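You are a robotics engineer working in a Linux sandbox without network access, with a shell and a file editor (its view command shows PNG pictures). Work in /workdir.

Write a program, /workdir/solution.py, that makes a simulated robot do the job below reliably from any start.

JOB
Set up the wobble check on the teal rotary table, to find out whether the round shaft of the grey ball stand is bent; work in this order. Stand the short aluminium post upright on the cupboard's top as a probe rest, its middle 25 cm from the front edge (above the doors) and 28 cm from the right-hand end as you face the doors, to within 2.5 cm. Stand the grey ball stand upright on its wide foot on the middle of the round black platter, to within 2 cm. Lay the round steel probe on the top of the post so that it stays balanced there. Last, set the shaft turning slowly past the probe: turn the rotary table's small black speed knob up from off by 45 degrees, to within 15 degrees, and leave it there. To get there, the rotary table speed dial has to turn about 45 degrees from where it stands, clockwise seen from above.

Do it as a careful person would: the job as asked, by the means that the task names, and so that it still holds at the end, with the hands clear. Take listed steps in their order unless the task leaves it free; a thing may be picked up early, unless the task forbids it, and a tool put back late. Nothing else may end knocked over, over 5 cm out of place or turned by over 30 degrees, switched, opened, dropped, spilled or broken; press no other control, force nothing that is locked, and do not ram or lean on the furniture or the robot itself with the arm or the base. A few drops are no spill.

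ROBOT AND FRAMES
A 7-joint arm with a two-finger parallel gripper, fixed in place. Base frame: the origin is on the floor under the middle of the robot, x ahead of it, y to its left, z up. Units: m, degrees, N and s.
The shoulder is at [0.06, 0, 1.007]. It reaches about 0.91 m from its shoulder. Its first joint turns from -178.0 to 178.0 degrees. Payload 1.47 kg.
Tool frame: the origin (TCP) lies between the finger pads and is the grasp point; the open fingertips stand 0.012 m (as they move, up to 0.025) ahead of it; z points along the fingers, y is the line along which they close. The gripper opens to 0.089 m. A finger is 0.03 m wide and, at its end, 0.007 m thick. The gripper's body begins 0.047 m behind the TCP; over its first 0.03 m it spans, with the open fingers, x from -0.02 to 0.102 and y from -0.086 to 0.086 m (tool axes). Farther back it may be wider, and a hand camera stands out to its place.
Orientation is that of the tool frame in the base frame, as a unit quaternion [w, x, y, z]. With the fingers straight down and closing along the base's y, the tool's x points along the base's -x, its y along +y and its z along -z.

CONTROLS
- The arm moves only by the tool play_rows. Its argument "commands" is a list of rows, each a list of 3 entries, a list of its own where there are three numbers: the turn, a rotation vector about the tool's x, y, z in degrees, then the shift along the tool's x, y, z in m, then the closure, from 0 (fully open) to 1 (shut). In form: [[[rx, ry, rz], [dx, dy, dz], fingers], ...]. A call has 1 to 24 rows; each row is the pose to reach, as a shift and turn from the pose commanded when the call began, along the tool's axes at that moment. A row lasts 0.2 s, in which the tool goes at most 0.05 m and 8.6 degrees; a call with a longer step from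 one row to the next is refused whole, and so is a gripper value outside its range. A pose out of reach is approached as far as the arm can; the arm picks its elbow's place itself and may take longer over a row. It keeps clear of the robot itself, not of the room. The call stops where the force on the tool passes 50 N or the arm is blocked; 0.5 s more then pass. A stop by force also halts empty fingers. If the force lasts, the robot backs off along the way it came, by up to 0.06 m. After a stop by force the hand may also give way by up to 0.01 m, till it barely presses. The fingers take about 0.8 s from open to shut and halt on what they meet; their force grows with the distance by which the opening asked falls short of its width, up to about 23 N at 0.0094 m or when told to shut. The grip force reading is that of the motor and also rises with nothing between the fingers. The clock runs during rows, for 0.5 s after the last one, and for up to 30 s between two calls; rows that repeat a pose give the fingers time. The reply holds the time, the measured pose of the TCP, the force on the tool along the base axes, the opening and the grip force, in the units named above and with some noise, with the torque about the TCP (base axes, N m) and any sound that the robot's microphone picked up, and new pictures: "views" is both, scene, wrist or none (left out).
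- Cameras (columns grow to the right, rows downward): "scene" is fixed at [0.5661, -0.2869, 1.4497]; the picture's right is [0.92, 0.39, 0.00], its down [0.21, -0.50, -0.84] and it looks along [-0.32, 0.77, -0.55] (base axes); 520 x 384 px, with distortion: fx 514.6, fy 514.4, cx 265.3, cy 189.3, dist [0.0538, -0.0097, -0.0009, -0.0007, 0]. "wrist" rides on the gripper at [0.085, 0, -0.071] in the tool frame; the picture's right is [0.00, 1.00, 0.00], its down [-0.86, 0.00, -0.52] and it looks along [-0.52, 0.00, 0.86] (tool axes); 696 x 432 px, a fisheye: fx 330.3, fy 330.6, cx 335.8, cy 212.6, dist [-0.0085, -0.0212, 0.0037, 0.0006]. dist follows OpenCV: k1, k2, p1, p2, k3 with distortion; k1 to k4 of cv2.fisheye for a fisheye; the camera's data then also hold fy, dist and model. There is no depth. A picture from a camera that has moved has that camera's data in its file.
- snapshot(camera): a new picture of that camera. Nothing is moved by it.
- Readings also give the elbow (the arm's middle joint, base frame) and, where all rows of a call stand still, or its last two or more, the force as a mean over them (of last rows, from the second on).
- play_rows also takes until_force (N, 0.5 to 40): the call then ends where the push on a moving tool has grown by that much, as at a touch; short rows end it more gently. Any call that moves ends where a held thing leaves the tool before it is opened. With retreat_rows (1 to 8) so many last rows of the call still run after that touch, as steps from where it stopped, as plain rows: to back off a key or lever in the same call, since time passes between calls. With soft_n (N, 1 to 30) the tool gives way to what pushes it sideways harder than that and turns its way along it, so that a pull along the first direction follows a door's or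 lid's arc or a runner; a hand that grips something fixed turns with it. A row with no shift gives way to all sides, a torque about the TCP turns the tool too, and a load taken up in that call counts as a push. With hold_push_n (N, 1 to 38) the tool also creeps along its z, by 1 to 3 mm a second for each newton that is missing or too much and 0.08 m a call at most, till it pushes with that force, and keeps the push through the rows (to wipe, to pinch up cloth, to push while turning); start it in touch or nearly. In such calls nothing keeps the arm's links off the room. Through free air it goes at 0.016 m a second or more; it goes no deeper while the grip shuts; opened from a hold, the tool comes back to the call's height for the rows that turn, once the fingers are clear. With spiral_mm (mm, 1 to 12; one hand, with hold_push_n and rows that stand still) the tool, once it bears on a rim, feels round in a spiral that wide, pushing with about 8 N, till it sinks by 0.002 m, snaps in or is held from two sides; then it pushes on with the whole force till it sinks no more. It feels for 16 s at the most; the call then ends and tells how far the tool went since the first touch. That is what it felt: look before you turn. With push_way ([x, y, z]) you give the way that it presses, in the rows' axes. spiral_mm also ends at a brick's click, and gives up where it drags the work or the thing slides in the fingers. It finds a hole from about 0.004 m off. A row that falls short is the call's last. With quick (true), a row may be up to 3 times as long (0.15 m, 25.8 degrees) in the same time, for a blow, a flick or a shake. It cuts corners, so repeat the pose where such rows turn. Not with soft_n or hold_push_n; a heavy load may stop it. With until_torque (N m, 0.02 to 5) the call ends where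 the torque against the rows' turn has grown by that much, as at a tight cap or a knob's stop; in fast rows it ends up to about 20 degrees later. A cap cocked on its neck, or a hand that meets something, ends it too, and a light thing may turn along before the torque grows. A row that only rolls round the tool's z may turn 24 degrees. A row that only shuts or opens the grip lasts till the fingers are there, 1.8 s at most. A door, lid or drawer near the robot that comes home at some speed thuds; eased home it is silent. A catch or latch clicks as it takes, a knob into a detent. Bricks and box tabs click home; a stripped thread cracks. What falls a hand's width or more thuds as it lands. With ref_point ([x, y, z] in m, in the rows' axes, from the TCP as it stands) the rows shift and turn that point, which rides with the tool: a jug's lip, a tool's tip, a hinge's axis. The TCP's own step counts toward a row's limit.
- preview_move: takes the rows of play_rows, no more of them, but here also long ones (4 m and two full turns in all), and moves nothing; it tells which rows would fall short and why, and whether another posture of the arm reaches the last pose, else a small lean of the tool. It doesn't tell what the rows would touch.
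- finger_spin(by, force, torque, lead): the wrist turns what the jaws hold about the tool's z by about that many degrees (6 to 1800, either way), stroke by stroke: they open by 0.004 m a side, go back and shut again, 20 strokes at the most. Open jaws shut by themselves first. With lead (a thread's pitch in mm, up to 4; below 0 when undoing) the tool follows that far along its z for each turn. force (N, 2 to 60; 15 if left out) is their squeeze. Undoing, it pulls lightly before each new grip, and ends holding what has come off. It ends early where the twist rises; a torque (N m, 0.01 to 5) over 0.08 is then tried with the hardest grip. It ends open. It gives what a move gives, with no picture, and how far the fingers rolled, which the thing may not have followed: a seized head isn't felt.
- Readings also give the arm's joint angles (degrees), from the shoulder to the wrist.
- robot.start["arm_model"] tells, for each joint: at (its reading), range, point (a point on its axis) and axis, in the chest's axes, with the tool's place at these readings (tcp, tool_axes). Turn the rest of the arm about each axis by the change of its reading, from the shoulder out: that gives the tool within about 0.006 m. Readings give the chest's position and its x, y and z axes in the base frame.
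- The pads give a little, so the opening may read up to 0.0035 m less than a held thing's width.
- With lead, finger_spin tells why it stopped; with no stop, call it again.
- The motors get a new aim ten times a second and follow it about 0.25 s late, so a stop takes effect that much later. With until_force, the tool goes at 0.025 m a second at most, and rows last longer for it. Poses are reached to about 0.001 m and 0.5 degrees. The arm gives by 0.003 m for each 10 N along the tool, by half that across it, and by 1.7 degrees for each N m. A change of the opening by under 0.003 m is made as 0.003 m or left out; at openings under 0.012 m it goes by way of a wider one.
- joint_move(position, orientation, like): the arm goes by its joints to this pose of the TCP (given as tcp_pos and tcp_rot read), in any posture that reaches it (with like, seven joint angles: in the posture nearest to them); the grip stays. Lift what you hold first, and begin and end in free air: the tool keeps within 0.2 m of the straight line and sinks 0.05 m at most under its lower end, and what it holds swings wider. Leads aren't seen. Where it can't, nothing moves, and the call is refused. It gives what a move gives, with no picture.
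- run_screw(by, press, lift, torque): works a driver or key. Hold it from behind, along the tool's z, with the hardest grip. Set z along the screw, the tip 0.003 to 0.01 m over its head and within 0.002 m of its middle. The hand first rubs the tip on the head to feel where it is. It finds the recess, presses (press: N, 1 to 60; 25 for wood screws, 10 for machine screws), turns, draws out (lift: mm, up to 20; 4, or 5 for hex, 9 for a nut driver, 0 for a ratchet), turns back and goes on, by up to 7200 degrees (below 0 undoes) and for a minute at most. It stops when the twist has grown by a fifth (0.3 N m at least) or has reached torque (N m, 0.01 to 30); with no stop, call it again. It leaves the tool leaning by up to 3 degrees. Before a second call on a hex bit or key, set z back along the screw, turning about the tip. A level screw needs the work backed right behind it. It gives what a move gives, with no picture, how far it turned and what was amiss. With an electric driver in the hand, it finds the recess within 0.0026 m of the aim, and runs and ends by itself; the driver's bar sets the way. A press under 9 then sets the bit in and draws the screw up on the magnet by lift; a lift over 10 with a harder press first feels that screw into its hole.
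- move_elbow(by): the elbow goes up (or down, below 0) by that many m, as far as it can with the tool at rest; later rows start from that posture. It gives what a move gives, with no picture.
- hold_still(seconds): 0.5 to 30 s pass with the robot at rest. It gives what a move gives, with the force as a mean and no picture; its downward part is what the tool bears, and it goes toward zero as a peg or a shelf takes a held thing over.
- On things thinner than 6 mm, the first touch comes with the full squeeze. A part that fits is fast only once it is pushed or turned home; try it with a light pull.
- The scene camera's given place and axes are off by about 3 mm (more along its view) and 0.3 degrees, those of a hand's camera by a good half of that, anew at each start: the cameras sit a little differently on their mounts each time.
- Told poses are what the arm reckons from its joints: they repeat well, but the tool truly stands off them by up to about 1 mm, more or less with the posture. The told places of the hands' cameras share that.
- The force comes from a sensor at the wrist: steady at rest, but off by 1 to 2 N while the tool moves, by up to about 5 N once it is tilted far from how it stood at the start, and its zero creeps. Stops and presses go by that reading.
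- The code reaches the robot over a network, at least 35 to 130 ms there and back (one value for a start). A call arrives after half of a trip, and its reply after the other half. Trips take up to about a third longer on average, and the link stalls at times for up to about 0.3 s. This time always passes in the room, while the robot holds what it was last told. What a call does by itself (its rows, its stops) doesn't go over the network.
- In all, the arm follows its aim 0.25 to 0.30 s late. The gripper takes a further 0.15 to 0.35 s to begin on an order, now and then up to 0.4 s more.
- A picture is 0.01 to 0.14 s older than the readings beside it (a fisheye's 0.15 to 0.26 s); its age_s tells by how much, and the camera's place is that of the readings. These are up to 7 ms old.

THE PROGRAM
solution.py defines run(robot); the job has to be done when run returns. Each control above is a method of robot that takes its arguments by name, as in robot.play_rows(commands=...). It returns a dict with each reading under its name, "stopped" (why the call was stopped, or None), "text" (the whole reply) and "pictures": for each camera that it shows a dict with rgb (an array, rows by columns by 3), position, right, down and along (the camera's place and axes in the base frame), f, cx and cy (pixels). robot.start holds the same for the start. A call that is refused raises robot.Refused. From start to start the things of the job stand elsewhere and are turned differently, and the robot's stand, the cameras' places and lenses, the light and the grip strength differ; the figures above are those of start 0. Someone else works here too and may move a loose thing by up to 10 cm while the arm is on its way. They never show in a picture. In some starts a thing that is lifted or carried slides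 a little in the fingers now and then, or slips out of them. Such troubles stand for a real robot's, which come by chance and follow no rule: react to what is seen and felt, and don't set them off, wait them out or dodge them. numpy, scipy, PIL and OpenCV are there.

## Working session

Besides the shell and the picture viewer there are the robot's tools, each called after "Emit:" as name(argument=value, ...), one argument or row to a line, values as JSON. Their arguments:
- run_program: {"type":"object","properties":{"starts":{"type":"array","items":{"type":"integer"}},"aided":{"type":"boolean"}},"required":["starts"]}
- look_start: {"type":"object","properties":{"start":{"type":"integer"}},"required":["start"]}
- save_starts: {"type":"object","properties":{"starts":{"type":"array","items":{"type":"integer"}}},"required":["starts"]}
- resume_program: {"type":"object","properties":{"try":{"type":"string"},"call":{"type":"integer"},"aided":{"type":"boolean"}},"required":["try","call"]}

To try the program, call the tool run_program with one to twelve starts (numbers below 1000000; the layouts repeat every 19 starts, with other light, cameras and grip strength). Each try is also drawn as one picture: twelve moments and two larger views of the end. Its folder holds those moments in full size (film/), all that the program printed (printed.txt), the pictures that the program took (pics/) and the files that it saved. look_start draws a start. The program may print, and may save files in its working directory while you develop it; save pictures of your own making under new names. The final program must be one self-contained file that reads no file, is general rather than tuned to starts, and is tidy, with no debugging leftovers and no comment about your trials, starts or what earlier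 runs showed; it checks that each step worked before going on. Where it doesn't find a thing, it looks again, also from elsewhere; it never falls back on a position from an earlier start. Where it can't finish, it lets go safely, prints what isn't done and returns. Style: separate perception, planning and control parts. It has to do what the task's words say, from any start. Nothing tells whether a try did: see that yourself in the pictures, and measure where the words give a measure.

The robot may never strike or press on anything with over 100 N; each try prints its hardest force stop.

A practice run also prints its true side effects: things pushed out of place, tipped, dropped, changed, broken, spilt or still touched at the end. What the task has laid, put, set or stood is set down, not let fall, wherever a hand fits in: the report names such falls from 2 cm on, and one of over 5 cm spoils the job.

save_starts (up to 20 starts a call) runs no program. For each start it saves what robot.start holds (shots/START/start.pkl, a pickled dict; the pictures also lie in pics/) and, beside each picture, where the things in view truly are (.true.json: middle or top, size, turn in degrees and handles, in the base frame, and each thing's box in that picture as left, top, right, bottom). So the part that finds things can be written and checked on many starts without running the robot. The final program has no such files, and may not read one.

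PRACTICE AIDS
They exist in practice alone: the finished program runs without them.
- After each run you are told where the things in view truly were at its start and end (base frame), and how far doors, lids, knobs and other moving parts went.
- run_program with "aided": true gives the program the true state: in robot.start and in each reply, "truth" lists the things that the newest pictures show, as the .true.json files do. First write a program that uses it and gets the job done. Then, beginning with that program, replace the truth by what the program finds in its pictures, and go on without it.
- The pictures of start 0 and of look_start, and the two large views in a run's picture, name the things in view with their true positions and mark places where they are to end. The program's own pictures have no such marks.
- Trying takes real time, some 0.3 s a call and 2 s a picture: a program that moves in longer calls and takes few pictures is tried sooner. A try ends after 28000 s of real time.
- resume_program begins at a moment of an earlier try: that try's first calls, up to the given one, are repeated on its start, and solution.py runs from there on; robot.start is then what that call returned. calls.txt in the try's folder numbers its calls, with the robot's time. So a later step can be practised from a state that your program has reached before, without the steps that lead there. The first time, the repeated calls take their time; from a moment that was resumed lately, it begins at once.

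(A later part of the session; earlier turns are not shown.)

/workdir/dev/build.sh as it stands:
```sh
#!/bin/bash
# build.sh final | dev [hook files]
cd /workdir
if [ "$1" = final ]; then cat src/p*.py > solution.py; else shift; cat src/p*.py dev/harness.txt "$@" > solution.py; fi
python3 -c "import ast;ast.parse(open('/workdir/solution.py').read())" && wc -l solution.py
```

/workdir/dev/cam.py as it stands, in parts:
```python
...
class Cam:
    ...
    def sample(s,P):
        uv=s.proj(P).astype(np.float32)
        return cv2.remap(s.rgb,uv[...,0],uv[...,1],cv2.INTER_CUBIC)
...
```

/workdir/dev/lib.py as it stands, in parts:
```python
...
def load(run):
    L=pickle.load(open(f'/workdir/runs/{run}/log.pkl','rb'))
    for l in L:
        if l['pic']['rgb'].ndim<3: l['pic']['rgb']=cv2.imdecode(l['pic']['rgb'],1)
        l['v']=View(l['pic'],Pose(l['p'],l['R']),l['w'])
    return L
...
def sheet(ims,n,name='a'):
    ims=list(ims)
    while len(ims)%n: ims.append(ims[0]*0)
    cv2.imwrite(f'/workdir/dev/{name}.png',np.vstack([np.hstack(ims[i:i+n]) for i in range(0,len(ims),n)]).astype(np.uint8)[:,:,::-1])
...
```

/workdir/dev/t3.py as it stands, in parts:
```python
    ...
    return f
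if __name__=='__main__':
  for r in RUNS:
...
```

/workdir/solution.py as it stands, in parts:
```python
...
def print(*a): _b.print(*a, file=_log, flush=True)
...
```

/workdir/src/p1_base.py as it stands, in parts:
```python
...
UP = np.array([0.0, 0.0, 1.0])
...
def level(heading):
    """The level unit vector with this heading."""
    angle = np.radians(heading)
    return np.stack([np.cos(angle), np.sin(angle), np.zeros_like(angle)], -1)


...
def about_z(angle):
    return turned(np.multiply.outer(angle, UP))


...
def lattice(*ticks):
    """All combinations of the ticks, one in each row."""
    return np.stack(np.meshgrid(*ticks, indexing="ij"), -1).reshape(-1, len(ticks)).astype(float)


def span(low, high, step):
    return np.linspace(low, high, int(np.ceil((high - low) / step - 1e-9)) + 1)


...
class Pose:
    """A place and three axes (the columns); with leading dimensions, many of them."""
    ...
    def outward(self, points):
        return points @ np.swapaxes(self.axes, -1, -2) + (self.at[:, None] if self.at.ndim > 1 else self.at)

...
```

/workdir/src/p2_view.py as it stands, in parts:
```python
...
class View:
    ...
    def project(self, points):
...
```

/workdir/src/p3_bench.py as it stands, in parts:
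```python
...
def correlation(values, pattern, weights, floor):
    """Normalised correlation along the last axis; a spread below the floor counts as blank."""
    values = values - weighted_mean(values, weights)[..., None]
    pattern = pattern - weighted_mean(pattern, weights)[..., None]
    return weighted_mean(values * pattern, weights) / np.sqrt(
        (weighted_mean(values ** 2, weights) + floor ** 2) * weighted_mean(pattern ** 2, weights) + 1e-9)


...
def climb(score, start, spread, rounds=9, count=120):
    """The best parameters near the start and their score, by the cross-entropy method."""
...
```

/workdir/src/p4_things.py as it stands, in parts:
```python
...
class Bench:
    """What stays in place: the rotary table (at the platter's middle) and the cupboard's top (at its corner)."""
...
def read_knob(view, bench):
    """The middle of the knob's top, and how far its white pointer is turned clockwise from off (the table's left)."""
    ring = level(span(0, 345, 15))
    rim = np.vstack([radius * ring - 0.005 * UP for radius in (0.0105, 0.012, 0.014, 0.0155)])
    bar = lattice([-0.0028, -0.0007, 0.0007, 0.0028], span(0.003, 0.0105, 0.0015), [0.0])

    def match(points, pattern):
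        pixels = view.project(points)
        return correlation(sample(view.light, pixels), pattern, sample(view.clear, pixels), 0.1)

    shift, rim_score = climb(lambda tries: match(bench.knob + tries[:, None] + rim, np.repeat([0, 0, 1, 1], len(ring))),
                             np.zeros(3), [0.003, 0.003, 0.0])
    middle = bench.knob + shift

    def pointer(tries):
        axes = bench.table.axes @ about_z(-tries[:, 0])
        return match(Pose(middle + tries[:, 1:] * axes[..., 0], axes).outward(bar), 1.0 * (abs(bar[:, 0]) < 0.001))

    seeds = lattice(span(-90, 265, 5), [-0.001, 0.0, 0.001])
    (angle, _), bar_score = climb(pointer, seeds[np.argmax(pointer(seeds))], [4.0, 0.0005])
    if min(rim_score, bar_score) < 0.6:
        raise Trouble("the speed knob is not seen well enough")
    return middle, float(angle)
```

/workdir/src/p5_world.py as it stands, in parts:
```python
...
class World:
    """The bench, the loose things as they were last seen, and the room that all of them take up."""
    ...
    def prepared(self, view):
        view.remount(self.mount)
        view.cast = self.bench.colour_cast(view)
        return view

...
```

Emit:
run_program(
  starts=[0,1,2,4,5,6],
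  aided=true,
)

```text
start 0: the program ran to its end; ended at 185 s after 103 calls; force stops 0; side effects: none; picture: runs/007_start0/film.png
truly, at the start (base frame, m): short aluminium post middle [0.509, 0.29, 0.924], turned 97.0 degrees; side cupboard top top [0.506, 0.77, 0.82], turned -90.0 degrees; grey ball stand middle [0.455, 0.419, 0.851], turned 151.0 degrees; platter top top [0.525, 0.27, 0.884], turned 180.0 degrees; steel probe middle [0.333, 0.434, 0.828], turned 106.0 degrees; short post top top [0.509, 0.29, 0.964], turned 85.0 degrees; rotary table speed dial middle [0.4, 0.27, 0.887], turned to 0.0 degrees (shut 0.0, open 180.0)
truly, at the end (base frame, m): short aluminium post middle [0.527, 0.402, 0.86], turned 105.0 degrees; side cupboard top top [0.506, 0.77, 0.82], turned -90.0 degrees; grey ball stand middle [0.526, 0.271, 0.915], turned 136.0 degrees; platter top top [0.525, 0.27, 0.884], turned 179.0 degrees; steel probe middle [0.528, 0.402, 0.908], turned 90.0 degrees; short post top top [0.527, 0.402, 0.9], turned 93.0 degrees; rotary table speed dial middle [0.4, 0.27, 0.887], turned to 43.9 degrees (shut 0.0, open 180.0); rotary table platter middle [0.525, 0.27, 0.88], turned to -0.6 degrees (shut 0.0, open 360.0); rotary table middle [0.48, 0.27, 0.847], turned 180.0 degrees; rotary table plug middle [0.738, 0.41, 0.95], turned -90.0 degrees; rotary table cord middle [0.681, 0.354, 0.845]; charger plug middle [0.738, 0.55, 0.95], turned -90.0 degrees; battery charger middle [0.42, 0.59, 0.833], turned 180.0 degrees; charger cord middle [0.624, 0.58, 0.84]; left charger spring contact middle [0.397, 0.618, 0.844], slid to -0.0 (shut 0.0, open 0.003)
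truly, parts that move: rotary table speed dial turns from 0 (shut) to 180 (open) degrees: 0 at the start, 0 to 43.9 on the way, 43.9 at the end; rotary table platter turns from 0 (shut) to 360 (open) degrees: -0 at the start, -0.6 to -0 on the way, -0.6 at the end; left charger spring contact slides from 0 (shut) to 3 (open) mm: -0 at the start, -0 to -0 on the way, -0 at the end; right charger spring contact slides from 0 (shut) to 3 (open) mm: -0 at the start, -0 to -0 on the way, -0 at the end
Trouble: the speed knob is not seen well enough. The wobble check is set up. real 127

start 1: the program ran to its end; ended at 185 s after 103 calls; force stops 0; side effects: none; picture: runs/007_start1/film.png
truly, at the start (base frame, m): short aluminium post middle [0.492, 0.263, 0.924], turned -111.0 degrees; side cupboard top top [0.506, 0.77, 0.82], turned -90.0 degrees; grey ball stand middle [0.455, 0.423, 0.851], turned -155.0 degrees; platter top top [0.525, 0.27, 0.884], turned 180.0 degrees; steel probe middle [0.363, 0.45, 0.828], turned 12.0 degrees; short post top top [0.492, 0.263, 0.964], turned -123.0 degrees; rotary table speed dial middle [0.4, 0.27, 0.887], turned to 0.0 degrees (shut 0.0, open 180.0); rotary table platter middle [0.525, 0.27, 0.88], turned to 0.0 degrees (shut 0.0, open 360.0); rotary table middle [0.48, 0.27, 0.847], turned 180.0 degrees
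truly, at the end (base frame, m): short aluminium post middle [0.525, 0.399, 0.86], turned -105.0 degrees; side cupboard top top [0.506, 0.77, 0.82], turned -90.0 degrees; grey ball stand middle [0.526, 0.268, 0.915], turned -170.0 degrees; platter top top [0.525, 0.27, 0.884], turned -180.0 degrees; steel probe middle [0.526, 0.4, 0.908], turned 90.0 degrees; short post top top [0.525, 0.399, 0.9], turned -117.0 degrees; rotary table speed dial middle [0.4, 0.27, 0.887], turned to 45.8 degrees (shut 0.0, open 180.0); rotary table platter middle [0.525, 0.27, 0.88], turned to 0.4 degrees (shut 0.0, open 360.0); rotary table middle [0.48, 0.27, 0.847], turned 180.0 degrees; rotary table plug middle [0.738, 0.41, 0.95], turned -90.0 degrees; rotary table cord middle [0.681, 0.354, 0.845]; charger plug middle [0.738, 0.55, 0.95], turned -90.0 degrees; right charger spring contact middle [0.396, 0.562, 0.844], slid to -0.0 (shut 0.0, open 0.003); battery charger middle [0.42, 0.59, 0.833], turned 180.0 degrees; charger cord middle [0.624, 0.58, 0.84]; left charger spring contact middle [0.397, 0.618, 0.844], slid to -0.0 (shut 0.0, open 0.003)
truly, parts that move: rotary table speed dial turns from 0 (shut) to 180 (open) degrees: 0 at the start, 0 to 45.8 on the way, 45.8 at the end; rotary table platter turns from 0 (shut) to 360 (open) degrees: 0 at the start, 0 to 0.4 on the way, 0.4 at the end; right charger spring contact slides from 0 (shut) to 3 (open) mm: -0 at the start, -0 to -0 on the way, -0 at the end; left charger spring contact slides from 0 (shut) to 3 (open) mm: -0 at the start, -0 to -0 on the way, -0 at the end
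Trouble: the speed knob is not seen well enough. The wobble check is set up. real 133

start 2: the program ran to its end; ended at 184 s after 102 calls; force stops 0; side effects: none; picture: runs/007_start2/film.png
truly, at the start (base frame, m): short aluminium post middle [0.499, 0.292, 0.924], turned 34.0 degrees; side cupboard top top [0.506, 0.77, 0.82], turned -90.0 degrees; grey ball stand middle [0.441, 0.408, 0.851], turned 159.0 degrees; platter top top [0.525, 0.27, 0.884], turned 180.0 degrees; steel probe middle [0.35, 0.45, 0.828], turned -90.0 degrees; short post top top [0.499, 0.292, 0.964], turned 22.0 degrees; rotary table speed dial middle [0.4, 0.27, 0.887], turned to 0.0 degrees (shut 0.0, open 180.0)
truly, at the end (base frame, m): short aluminium post middle [0.527, 0.402, 0.86], turned 0.0 degrees; side cupboard top top [0.506, 0.77, 0.82], turned -90.0 degrees; grey ball stand middle [0.526, 0.27, 0.915], turned 145.0 degrees; platter top top [0.525, 0.27, 0.884], turned 178.0 degrees; steel probe middle [0.53, 0.399, 0.908], turned -90.0 degrees; short post top top [0.527, 0.402, 0.9], turned -12.0 degrees; rotary table speed dial middle [0.4, 0.27, 0.887], turned to 44.3 degrees (shut 0.0, open 180.0); rotary table platter middle [0.525, 0.27, 0.88], turned to -2.0 degrees (shut 0.0, open 360.0); rotary table middle [0.48, 0.27, 0.847], turned 180.0 degrees; rotary table plug middle [0.738, 0.41, 0.95], turned -90.0 degrees; rotary table cord middle [0.681, 0.354, 0.845]; charger plug middle [0.738, 0.55, 0.95], turned -90.0 degrees; right charger spring contact middle [0.396, 0.562, 0.844], slid to -0.0 (shut 0.0, open 0.003); battery charger middle [0.42, 0.59, 0.833], turned 180.0 degrees; charger cord middle [0.624, 0.58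, 0.84]; left charger spring contact middle [0.397, 0.618, 0.844], slid to -0.0 (shut 0.0, open 0.003)
truly, parts that move: rotary table speed dial turns from 0 (shut) to 180 (open) degrees: 0 at the start, 0 to 44.4 on the way, 44.3 at the end; rotary table platter turns from 0 (shut) to 360 (open) degrees: -0 at the start, -2.3 to -0 on the way, -2 at the end; right charger spring contact slides from 0 (shut) to 3 (open) mm: -0 at the start, -0 to -0 on the way, -0 at the end; left charger spring contact slides from 0 (shut) to 3 (open) mm: -0 at the start, -0 to -0 on the way, -0 at the end; right side cupboard door turns from 0 (shut) to 108 (open) degrees: 0 at the start, 0 to 0 on the way, 0 at the end
Trouble: the speed knob is not seen well enough. The wobble check is set up. real 125

start 4: the program ran to its end; ended at 209 s after 114 calls; force stops 0; side effects: none; picture: runs/007_start4/film.png
truly, at the start (base frame, m): short aluminium post middle [0.527, 0.255, 0.924], turned -138.0 degrees; side cupboard top top [0.506, 0.72, 0.82], turned -90.0 degrees; grey ball stand middle [0.456, 0.362, 0.851], turned -107.0 degrees; platter top top [0.525, 0.22, 0.884], turned 180.0 degrees; steel probe middle [0.358, 0.389, 0.828], turned 44.0 degrees; short post top top [0.527, 0.255, 0.964], turned -150.0 degrees; rotary table speed dial middle [0.4, 0.22, 0.887], turned to 0.0 degrees (shut 0.0, open 180.0); rotary table platter middle [0.525, 0.22, 0.88], turned to -0.0 degrees (shut 0.0, open 360.0); rotary table middle [0.48, 0.22, 0.847], turned 180.0 degrees
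truly, at the end (base frame, m): short aluminium post middle [0.526, 0.351, 0.86], turned -90.0 degrees; side cupboard top top [0.506, 0.72, 0.82], turned -90.0 degrees; grey ball stand middle [0.525, 0.219, 0.915], turned -134.0 degrees; platter top top [0.525, 0.22, 0.884], turned 180.0 degrees; steel probe middle [0.525, 0.35, 0.908], turned 90.0 degrees; short post top top [0.526, 0.351, 0.9], turned -102.0 degrees; rotary table speed dial middle [0.4, 0.22, 0.887], turned to 45.2 degrees (shut 0.0, open 180.0); rotary table platter middle [0.525, 0.22, 0.88], turned to -0.3 degrees (shut 0.0, open 360.0); rotary table middle [0.48, 0.22, 0.847], turned 180.0 degrees; rotary table plug middle [0.738, 0.36, 0.95], turned -90.0 degrees; rotary table cord middle [0.681, 0.304, 0.845]; right charger spring contact middle [0.396, 0.512, 0.844], slid to -0.0 (shut 0.0, open 0.003); charger plug middle [0.738, 0.5, 0.95], turned -90.0 degrees; battery charger middle [0.42, 0.54, 0.833], turned 180.0 degrees; charger cord middle [0.624, 0.53, 0.84]; left charger spring contact middle [0.397, 0.568, 0.844], slid to -0.0 (shut 0.0, open 0.003)
truly, parts that move: rotary table speed dial turns from 0 (shut) to 180 (open) degrees: 0 at the start, 0 to 45.2 on the way, 45.2 at the end; rotary table platter turns from 0 (shut) to 360 (open) degrees: -0 at the start, -0.4 to 0.5 on the way, -0.3 at the end; left charger spring contact slides from 0 (shut) to 3 (open) mm: -0 at the start, -0 to -0 on the way, -0 at the end; right charger spring contact slides from 0 (shut) to 3 (open) mm: -0 at the start, -0 to -0 on the way, -0 at the end; right side cupboard door turns from 0 (shut) to 108 (open) degrees: 0 at the start, 0 to 0 on the way, 0 at the end
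Trouble: the ball stand is not where it was seen. Trouble: the speed knob is not seen well enough. The wobble check is set up. real 155

start 5: the program ran to its end; ended at 198 s after 114 calls; force stops 0; side effects: none; picture: runs/007_start5/film.png
truly, at the start (base frame, m): short aluminium post middle [0.485, 0.247, 0.924], turned 90.0 degrees; side cupboard top top [0.506, 0.72, 0.82], turned -90.0 degrees; grey ball stand middle [0.404, 0.366, 0.851], turned 18.0 degrees; platter top top [0.525, 0.22, 0.884], turned 180.0 degrees; steel probe middle [0.34, 0.381, 0.828], turned 81.0 degrees; short post top top [0.485, 0.247, 0.964], turned 78.0 degrees; rotary table speed dial middle [0.4, 0.22, 0.887], turned to 0.0 degrees (shut 0.0, open 180.0); rotary table platter middle [0.525, 0.22, 0.88], turned to -0.0 degrees (shut 0.0, open 360.0); rotary table middle [0.48, 0.22, 0.847], turned 180.0 degrees
truly, at the end (base frame, m): short aluminium post middle [0.525, 0.351, 0.86], turned 91.0 degrees; side cupboard top top [0.506, 0.72, 0.82], turned -90.0 degrees; grey ball stand middle [0.524, 0.217, 0.915], turned -12.0 degrees; platter top top [0.525, 0.22, 0.884], turned -179.0 degrees; steel probe middle [0.525, 0.35, 0.908], turned 90.0 degrees; short post top top [0.525, 0.351, 0.9], turned 79.0 degrees; rotary table speed dial middle [0.4, 0.22, 0.887], turned to 44.6 degrees (shut 0.0, open 180.0); rotary table platter middle [0.525, 0.22, 0.88], turned to 0.7 degrees (shut 0.0, open 360.0); rotary table middle [0.48, 0.22, 0.847], turned -180.0 degrees; rotary table plug middle [0.738, 0.36, 0.95], turned -90.0 degrees; rotary table cord middle [0.681, 0.304, 0.845]; charger plug middle [0.738, 0.5, 0.95], turned -90.0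 degrees; right charger spring contact middle [0.396, 0.512, 0.844], slid to -0.0 (shut 0.0, open 0.003); battery charger middle [0.42, 0.54, 0.833], turned -180.0 degrees; charger cord middle [0.623, 0.53, 0.84]; left charger spring contact middle [0.396, 0.568, 0.844], slid to -0.0 (shut 0.0, open 0.003)
truly, parts that move: rotary table speed dial turns from 0 (shut) to 180 (open) degrees: 0 at the start, 0 to 44.8 on the way, 44.6 at the end; rotary table platter turns from 0 (shut) to 360 (open) degrees: -0 at the start, -0 to 0.7 on the way, 0.7 at the end; right charger spring contact slides from 0 (shut) to 3 (open) mm: -0 at the start, -0 to -0 on the way, -0 at the end; left charger spring contact slides from 0 (shut) to 3 (open) mm: -0 at the start, -0 to -0 on the way, -0 at the end
Trouble: the ball stand is not where it was seen. Trouble: the speed knob is not seen well enough. The wobble check is set up. real 151

start 6: the program ran to its end; ended at 187 s after 105 calls; force stops 0; side effects: none; picture: runs/007_start6/film.png
truly, at the start (base frame, m): short aluminium post middle [0.513, 0.244, 0.924], turned -17.0 degrees; side cupboard top top [0.506, 0.72, 0.82], turned -90.0 degrees; grey ball stand middle [0.479, 0.436, 0.851], turned -13.0 degrees; platter top top [0.525, 0.22, 0.884], turned 180.0 degrees; steel probe middle [0.352, 0.413, 0.828], turned -4.0 degrees; short post top top [0.513, 0.244, 0.964], turned -29.0 degrees; rotary table speed dial middle [0.4, 0.22, 0.887], turned to 0.0 degrees (shut 0.0, open 180.0); rotary table platter middle [0.525, 0.22, 0.88], turned to -0.0 degrees (shut 0.0, open 360.0); rotary table middle [0.48, 0.22, 0.847], turned 180.0 degrees
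truly, at the end (base frame, m): short aluminium post middle [0.525, 0.349, 0.86], turned 0.0 degrees; side cupboard top top [0.506, 0.72, 0.82], turned -90.0 degrees; grey ball stand middle [0.522, 0.221, 0.915], turned -27.0 degrees; platter top top [0.525, 0.22, 0.884], turned 180.0 degrees; steel probe middle [0.526, 0.346, 0.908], turned 90.0 degrees; short post top top [0.525, 0.349, 0.9], turned -12.0 degrees; rotary table speed dial middle [0.4, 0.22, 0.887], turned to 45.4 degrees (shut 0.0, open 180.0); rotary table platter middle [0.525, 0.22, 0.88], turned to -0.0 degrees (shut 0.0, open 360.0); rotary table middle [0.48, 0.22, 0.847], turned -180.0 degrees; rotary table plug middle [0.738, 0.36, 0.95], turned -90.0 degrees; rotary table cord middle [0.681, 0.304, 0.845]; charger plug middle [0.738, 0.5, 0.95], turned -90.0 degrees; right charger spring contact middle [0.396, 0.512, 0.844], slid to -0.0 (shut 0.0, open 0.003); battery charger middle [0.42, 0.54, 0.833], turned -180.0 degrees; charger cord middle [0.623, 0.53, 0.84]
truly, parts that move: rotary table speed dial turns from 0 (shut) to 180 (open) degrees: 0 at the start, 0 to 45.6 on the way, 45.4 at the end; rotary table platter turns from 0 (shut) to 360 (open) degrees: -0 at the start, -0 to 0.1 on the way, -0 at the end; left charger spring contact slides from 0 (shut) to 3 (open) mm: -0 at the start, -0 to -0 on the way, -0 at the end; right charger spring contact slides from 0 (shut) to 3 (open) mm: -0 at the start, -0 to -0 on the way, -0 at the end
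Trouble: the ball stand is not where it was seen. The wobble check is set up. real 140
```

```bash
cd /workdir; cat dev/lib.py; tail -45 runs/007_start0/log.txt | cut -c1-210
```

```text
import glob,pickle,json,types,sys,numpy as np,cv2
src=''.join(open(f).read() for f in sorted(glob.glob('/workdir/src/p*.py')))
S=types.ModuleType('S'); sys.modules['S']=S; exec(compile(src,'solution','exec'),S.__dict__)
from S import *
def rot_of(q): return Rotation.from_quat([q[1],q[2],q[3],q[0]]).as_matrix()
def load(run):
    L=pickle.load(open(f'/workdir/runs/{run}/log.pkl','rb'))
    for l in L:
        if l['pic']['rgb'].ndim<3: l['pic']['rgb']=cv2.imdecode(l['pic']['rgb'],1)
        l['v']=View(l['pic'],Pose(l['p'],l['R']),l['w'])
    return L
def start(s):
    d=pickle.load(open(f'/workdir/shots/{s}/start.pkl','rb')); T={}
    for c in ('scene','wrist'):
        for t in json.load(open(f'/workdir/shots/{s}/pics/000_{c}.true.json'))['things']: T[t['name']]=t
    return [View(d['pictures']['scene']),View(d['pictures']['wrist'],Pose(np.array(d['tcp_pos']),rot_of(d['tcp_rot'])),d['width'])],T
RUNS=['003_start0','004_start1','004_start2','004_start3','004_start4','004_start7']
def dots(im,px,col,sc=1):
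    for x,y in np.asarray(px).reshape(-1,2):
        x,y=int(round((x+.5)*sc-.5)),int(round((y+.5)*sc-.5))
        if 0<=x<im.shape[1] and 0<=y<im.shape[0]: im[y,x]=col
def sheet(ims,n,name='a'):
    ims=list(ims)
    while len(ims)%n: ims.append(ims[0]*0)
    cv2.imwrite(f'/workdir/dev/{name}.png',np.vstack([np.hstack(ims[i:i+n]) for i in range(0,len(ims),n)]).astype(np.uint8)[:,:,::-1])
PN,SN,RN='short aluminium post','grey ball stand','steel probe'
73 set_opening<views_from<survey t137.5 p[0.5275,0.4015,1.07] a[90.0,0.0,0.0] F[0.0,0.0,-0.1] w0.0885 q[48,33,-14,56,7,92,-53]   
74 fly<views_from<survey t141.0 p[0.302,0.4896,1.1408] a[0.0,38.0,-0.0] F[-0.3,-0.5,-0.1] w0.0885 q[88,4,-10,93,-37,77,84]   
75 SNAP 17 view<views_from<survey  P[0.527,0.402,0.86]/105/0 S[0.526,0.271,0.915]/136/0 R[0.528,0.402,0.908]/90/11
76 fly<views_from<survey t144.9 p[0.4861,0.2817,1.1149] a[90.0,30.0,-0.0] F[0.3,0.3,0.3] w0.0885 q[46,-5,-23,105,27,70,-74]   
77 SNAP 18 view<views_from<survey  P[0.527,0.402,0.86]/105/0 S[0.526,0.271,0.915]/136/0 R[0.528,0.402,0.908]/90/11
      refit post [0.528,0.403,0.859] ax[0.0,0.0,1.0] 0.35
      refit ball stand [0.525,0.272,0.914] ax[0.0,0.0,1.0] 0.85
      refit probe [0.529,0.403,0.907] ax[-0.0,1.0,0.0] 0.88
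78 move<turn_knob t148.0 p[0.4008,0.2703,1.0696] a[30.0,-0.0,0.0] F[0.0,0.1,0.1] w0.0885 q[42,-9,-4,109,0,79,9]   
79 move<turn_knob t149.2 p[0.401,0.2705,0.9655] a[30.0,-0.0,0.0] F[-0.1,0.1,0.1] w0.0498 q[42,-6,-3,124,0,62,9]   
80 SNAP 19 view<look<turn_knob  P[0.527,0.402,0.86]/105/0 S[0.526,0.271,0.915]/136/0 R[0.528,0.402,0.908]/90/11
      knob [0.4021 0.2708 0.8977] 1.1
81 move<turn_knob t150.3 p[0.402,0.2711,0.9413] a[30.0,0.0,-0.0] F[-0.1,0.1,0.2] w0.0498 q[42,-5,-3,126,0,58,9]   
82 feel_down<_feel<turn_knob t152.7 p[0.4016,0.2708,0.9046] a[30.0,0.0,-0.0] F[-0.2,0.1,0.0] w0.0498 q[41,-2,-3,130,0,52,9]   
83 set_opening<close_on<turn_knob t154.1 p[0.4014,0.271,0.9051] a[30.0,0.0,-0.0] F[-1.0,0.8,0.1] w0.0277 q[41,-2,-3,130,0,52,9]   
84 turn_knob<<module> t156.9 p[0.402,0.2695,0.9051] a[-14.0,-0.0,-0.0] F[-2.9,-3.5,1.7] w0.0277 q[40,-2,-1,130,0,52,52]   
85 set_opening<release<turn_knob t158.5 p[0.402,0.2695,0.9051] a[-14.0,-0.0,-0.0] F[-0.1,0.1,0.0] w0.0338 q[40,-2,-1,130,0,52,52]   
86 set_opening<release<turn_knob t159.7 p[0.402,0.2695,0.9051] a[-14.0,-0.0,-0.0] F[0.0,0.2,0.1] w0.0422 q[40,-2,-1,130,0,52,52]   
87 move<turn_knob t161.3 p[0.4014,0.2701,0.9656] a[-14.0,0.0,0.0] F[0.0,0.1,0.0] w0.0422 q[39,-6,-1,124,0,62,52]   
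88 SNAP 20 view<look<turn_knob  P[0.527,0.402,0.86]/105/0 S[0.526,0.271,0.915]/136/0 R[0.528,0.402,0.908]/90/11
Trouble: the speed knob is not seen well enough.
89 rise_to<let_go t163.4 p[0.4021,0.2709,1.0692] a[-14.0,0.0,0.0] F[0.0,0.2,-0.2] w0.0422 q[39,-8,0,109,0,79,52]   
90 set_opening<views_from<survey t165.0 p[0.4021,0.271,1.0694] a[-14.0,0.0,0.0] F[-0.1,0.3,-0.1] w0.0889 q[39,-8,0,109,0,79,52]   
91 fly<views_from<survey t167.5 p[0.3029,0.489,1.1406] a[0.0,38.0,-0.0] F[-0.1,-0.2,0.0] w0.0889 q[87,4,-9,93,-38,77,85]   
92 SNAP 21 view<views_from<survey  P[0.527,0.402,0.86]/105/0 S[0.526,0.271,0.915]/136/0 R[0.528,0.402,0.908]/90/11
93 fly<views_from<survey t172.3 p[0.4858,0.2821,1.1151] a[90.0,30.0,0.0] F[0.1,0.4,0.3] w0.0889 q[45,-5,-22,104,27,70,-74]   
94 SNAP 22 view<views_from<survey  P[0.527,0.402,0.86]/105/0 S[0.526,0.271,0.915]/136/0 R[0.528,0.402,0.908]/90/11
      refit post [0.528,0.403,0.859] ax[0.0,0.0,1.0] 0.34
      refit ball stand [0.525,0.272,0.914] ax[0.0,0.0,1.0] 0.85
      refit probe [0.529,0.403,0.907] ax[0.0,1.0,0.0] 0.87
95 move<turn_knob t175.2 p[0.4004,0.2705,1.0689] a[30.0,0.0,0.0] F[0.0,0.1,0.1] w0.0889 q[41,-9,-2,110,0,79,9]   
96 move<turn_knob t176.4 p[0.4009,0.2698,0.9665] a[30.0,-0.0,0.0] F[-0.1,0.0,0.1] w0.0502 q[40,-6,-2,124,0,62,8]   
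97 SNAP 23 view<look<turn_knob  P[0.527,0.402,0.86]/105/0 S[0.526,0.271,0.915]/136/0 R[0.528,0.402,0.908]/90/11
      knob [0.4022 0.2702 0.8977] 44.0
98 rise_to<views_from<survey t177.7 p[0.4007,0.2693,1.0696] a[30.0,0.0,0.0] F[-0.2,0.3,0.0] w0.0502 q[40,-9,-1,110,0,79,8]   
99 set_opening<views_from<survey t179.1 p[0.4009,0.2693,1.0691] a[30.0,0.0,0.0] F[-0.2,0.1,-0.1] w0.0889 q[40,-9,-1,110,0,79,8]   
100 fly<views_from<survey t181.4 p[0.3021,0.4898,1.1401] a[0.0,38.0,-0.0] F[-0.2,-0.3,-0.2] w0.0889 q[83,4,-5,93,-38,77,85]   
101 SNAP 24 view<views_from<survey  P[0.527,0.402,0.86]/105/0 S[0.526,0.271,0.915]/136/0 R[0.528,0.402,0.908]/90/11
102 fly<views_from<survey t185.4 p[0.4858,0.2817,1.1143] a[90.0,30.0,-0.0] F[0.1,0.4,0.3] w0.0889 q[44,-5,-21,105,27,69,-74]   
103 SNAP 25 view<views_from<survey  P[0.527,0.402,0.86]/105/0 S[0.526,0.271,0.915]/136/0 R[0.528,0.402,0.908]/90/11
      refit post [0.528,0.402,0.859] ax[0.0,0.0,1.0] 0.34
      refit ball stand [0.526,0.271,0.914] ax[0.0,0.0,1.0] 0.84
      refit probe [0.529,0.401,0.907] ax[0.0,1.0,0.0] 0.88
The wobble check is set up.
real 127
```

```bash
cd /workdir; cat > dev/t13.py <<'E'
import sys; sys.path.insert(0,'/workdir/dev')
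from lib import *
ims=[]
for r in ['007_start0','007_start1','007_start6']:
    L=load(r)
    for l in [l for l in L if 'turn_knob' in l['tag']][:2]:
        v=l['v']; im=v.rgb.copy(); im[v.clear==0]*=0.6
        ims.append(cv2.resize(im[130:400,200:470],None,fx=1.6,fy=1.6))
sheet(ims,3)
E
python3 dev/t13.py
```

```text
(no output)
```

View /workdir/dev/a.png

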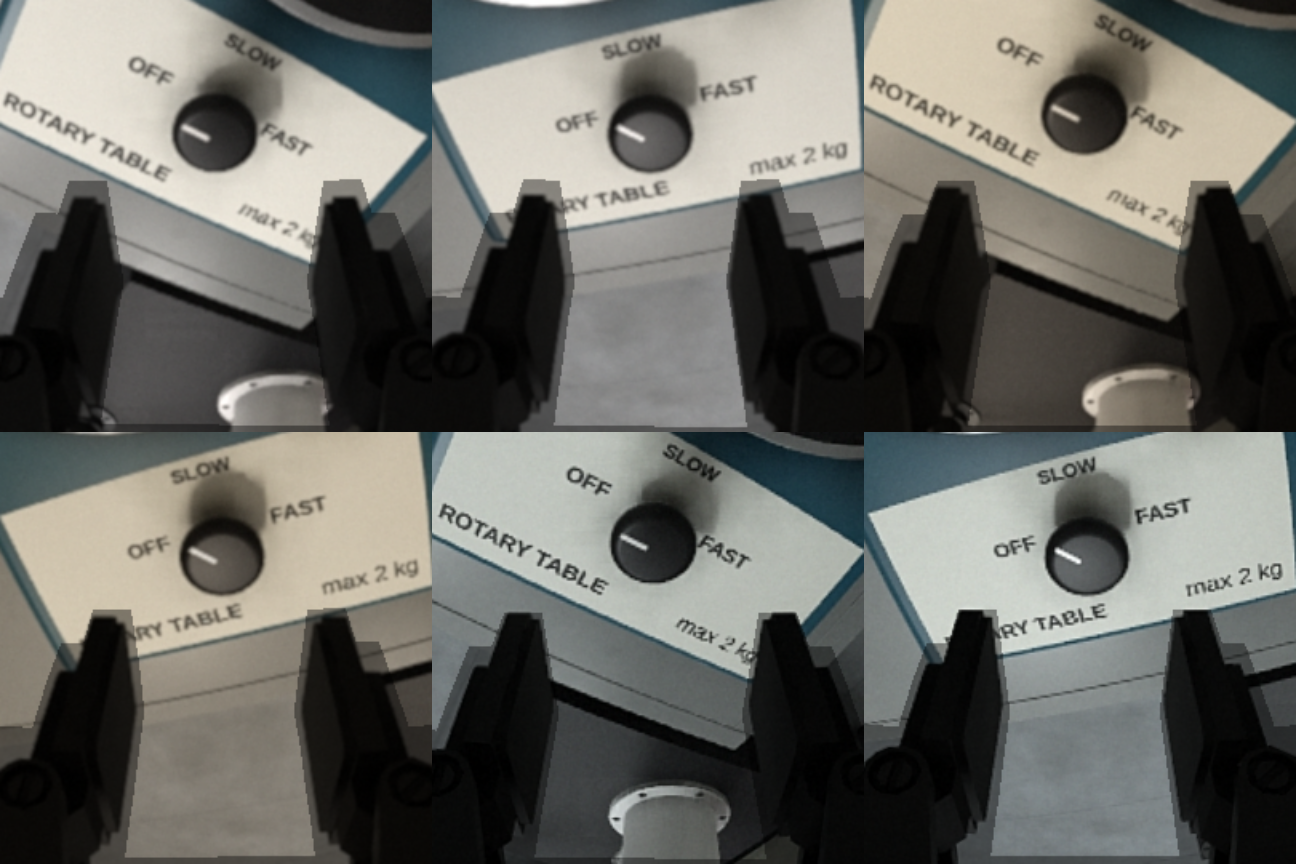

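```bash
cd /workdir; cat > dev/t14.py <<'E'
import sys,re,os; sys.path.insert(0,'/workdir/dev')
from lib import *
def bench_of(r):
    t=open(f'/workdir/runs/{r}/log.txt').read()
    f=lambda s:np.array(s.split(),float)
    m=re.findall(r'table \[(.*?)\] (\S+) mount \[(.*?)\]',t,re.S)[-1]; c=re.findall(r'corner \[(.*?)\] (\S+)',t)[-1]
    return World(Bench(Pose(f(m[0]),about_z(float(m[1]))),Pose(f(c[0]),about_z(float(c[1])))),f(m[2]))
if __name__=='__main__':
  ring = level(span(0, 345, 15))
  for r in sorted(os.listdir('runs')):
    if r<'006': continue
    L=load(r); W=bench_of(r); bench=W.bench
    for l in [l for l in L if 'turn_knob' in l['tag']]:
        view=W.prepared(l['v'])
        def match(points, pattern):
            pixels = view.project(points)
            return correlation(sample(view.light, pixels), pattern, sample(view.clear, pixels), 0.1)
        o=[]
        for radii in ((0.0105, 0.012, 0.014, 0.0155),(0.011,0.0125,0.0155,0.017),(0.012,0.013,0.0155,0.0165)):
            rim = np.vstack([radius * ring - 0.005 * UP for radius in radii])
            shift, rs = climb(lambda tries: match(bench.knob + tries[:, None] + rim, np.repeat([0, 0, 1, 1], len(ring))),np.zeros(3), [0.003, 0.003, 0.0])
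            middle=bench.knob+shift
            bar = lattice([-0.0028, -0.0007, 0.0007, 0.0028], span(0.003, 0.0105, 0.0015), [0.0])
            def pointer(tries):
                axes = bench.table.axes @ about_z(-tries[:, 0])
                return match(Pose(middle + tries[:, 1:] * axes[..., 0], axes).outward(bar), 1.0 * (abs(bar[:, 0]) < 0.001))
            seeds = lattice(span(-90, 265, 5), [-0.001, 0.0, 0.001])
            (angle, _), bs = climb(pointer, seeds[np.argmax(pointer(seeds))], [4.0, 0.0005])
            o.append(f'{middle[:2].round(4)} {rs:.2f} {angle:5.1f} {bs:.2f}')
        print(r,l['n'],' | '.join(o))
E
python3 dev/t14.py
```

```text
006_start16 184 [0.4803 0.158 ] 0.70   0.2 0.96 | [0.4798 0.1579] 0.84   0.0 0.96 | [0.4795 0.1569] 0.86  -0.6 0.95
006_start16 192 [0.4811 0.1572] 0.69  46.3 0.94 | [0.4808 0.1573] 0.85  47.0 0.94 | [0.4814 0.1573] 0.87  46.5 0.94
006_start3 89 [0.4027 0.1731] 0.76   0.7 0.94 | [0.4033 0.1732] 0.86   0.8 0.94 | [0.4028 0.1728] 0.84   0.2 0.93
006_start3 97 [0.4034 0.1706] 0.63  45.4 0.88 | [0.4032 0.1707] 0.76  45.3 0.89 | [0.4033 0.1704] 0.78  45.0 0.90
007_start0 80 [0.4021 0.2708] 0.71   1.3 0.95 | [0.4019 0.2709] 0.82   1.3 0.95 | [0.4018 0.2706] 0.81   1.4 0.95
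007_start0 88 [0.4033 0.2694] 0.60  43.6 0.83 | [0.4023 0.2698] 0.74  44.5 0.89 | [0.4022 0.2696] 0.76  44.3 0.90
007_start0 97 [0.4022 0.2702] 0.72  44.1 0.95 | [0.4022 0.2702] 0.82  44.3 0.95 | [0.4019 0.27  ] 0.81  43.7 0.95
007_start1 80 [0.4039 0.2725] 0.73  -0.4 0.94 | [0.4038 0.2724] 0.83   0.2 0.94 | [0.4038 0.2722] 0.82   0.1 0.94
007_start1 88 [0.4036 0.2688] 0.60  46.2 0.86 | [0.4029 0.269 ] 0.75  46.7 0.89 | [0.4031 0.2688] 0.76  46.6 0.89
007_start1 97 [0.4047 0.2716] 0.73  46.4 0.95 | [0.4046 0.2716] 0.83  46.6 0.95 | [0.4043 0.2714] 0.83  46.3 0.95
007_start2 79 [0.4031 0.2732] 0.72   0.0 0.95 | [0.4035 0.2733] 0.83   0.6 0.95 | [0.4031 0.273 ] 0.83   0.6 0.95
007_start2 87 [0.4034 0.2702] 0.58  44.0 0.82 | [0.4021 0.2705] 0.75  44.9 0.90 | [0.4021 0.2702] 0.77  44.4 0.92
007_start2 96 [0.4019 0.2729] 0.74  44.6 0.96 | [0.4018 0.2729] 0.84  44.8 0.96 | [0.4017 0.2728] 0.83  44.7 0.96
007_start4 91 [0.4003 0.2207] 0.72   0.3 0.95 | [0.4001 0.2206] 0.82   0.3 0.95 | [0.4005 0.2204] 0.82  -0.2 0.95
007_start4 99 [0.4001 0.2201] 0.58  45.4 0.89 | [0.3998 0.2203] 0.76  45.3 0.90 | [0.3999 0.2199] 0.79  45.2 0.91
007_start4 108 [0.4001 0.2201] 0.71  44.8 0.95 | [0.3997 0.2201] 0.83  45.0 0.95 | [0.3998 0.2199] 0.83  45.1 0.95
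007_start5 91 [0.4022 0.2216] 0.71   0.5 0.94 | [0.4016 0.2217] 0.84   0.5 0.94 | [0.4018 0.2214] 0.85   0.5 0.93
007_start5 99 [0.4013 0.2201] 0.57  45.0 0.90 | [0.4013 0.2202] 0.75  45.4 0.90 | [0.4012 0.2199] 0.78  45.3 0.91
007_start5 108 [0.4019 0.2213] 0.74  45.4 0.95 | [0.4017 0.2212] 0.84  45.1 0.95 | [0.4018 0.2211] 0.84  45.1 0.95
007_start6 91 [0.4036 0.2227] 0.70  -0.5 0.94 | [0.4033 0.2227] 0.84  -0.4 0.94 | [0.4036 0.2225] 0.85  -0.6 0.93
007_start6 99 [0.4034 0.2199] 0.61  46.2 0.87 | [0.4031 0.22  ] 0.78  46.4 0.89 | [0.4033 0.2198] 0.80  46.3 0.89
```

```bash
cd /workdir; python3 - <<'E'
p='src/p4_things.py'; s=open(p).read()
s=s.replace("(0.0105, 0.012, 0.014, 0.0155)","(0.012, 0.013, 0.0155, 0.0165)")
s=s.replace("if min(rim_score, bar_score) < 0.6:","if rim_score < 0.5 or bar_score < 0.6:")
open(p,'w').write(s)
E
dev/build.sh dev dev/hook_inhand.txt
```

```text
1528 solution.py
```

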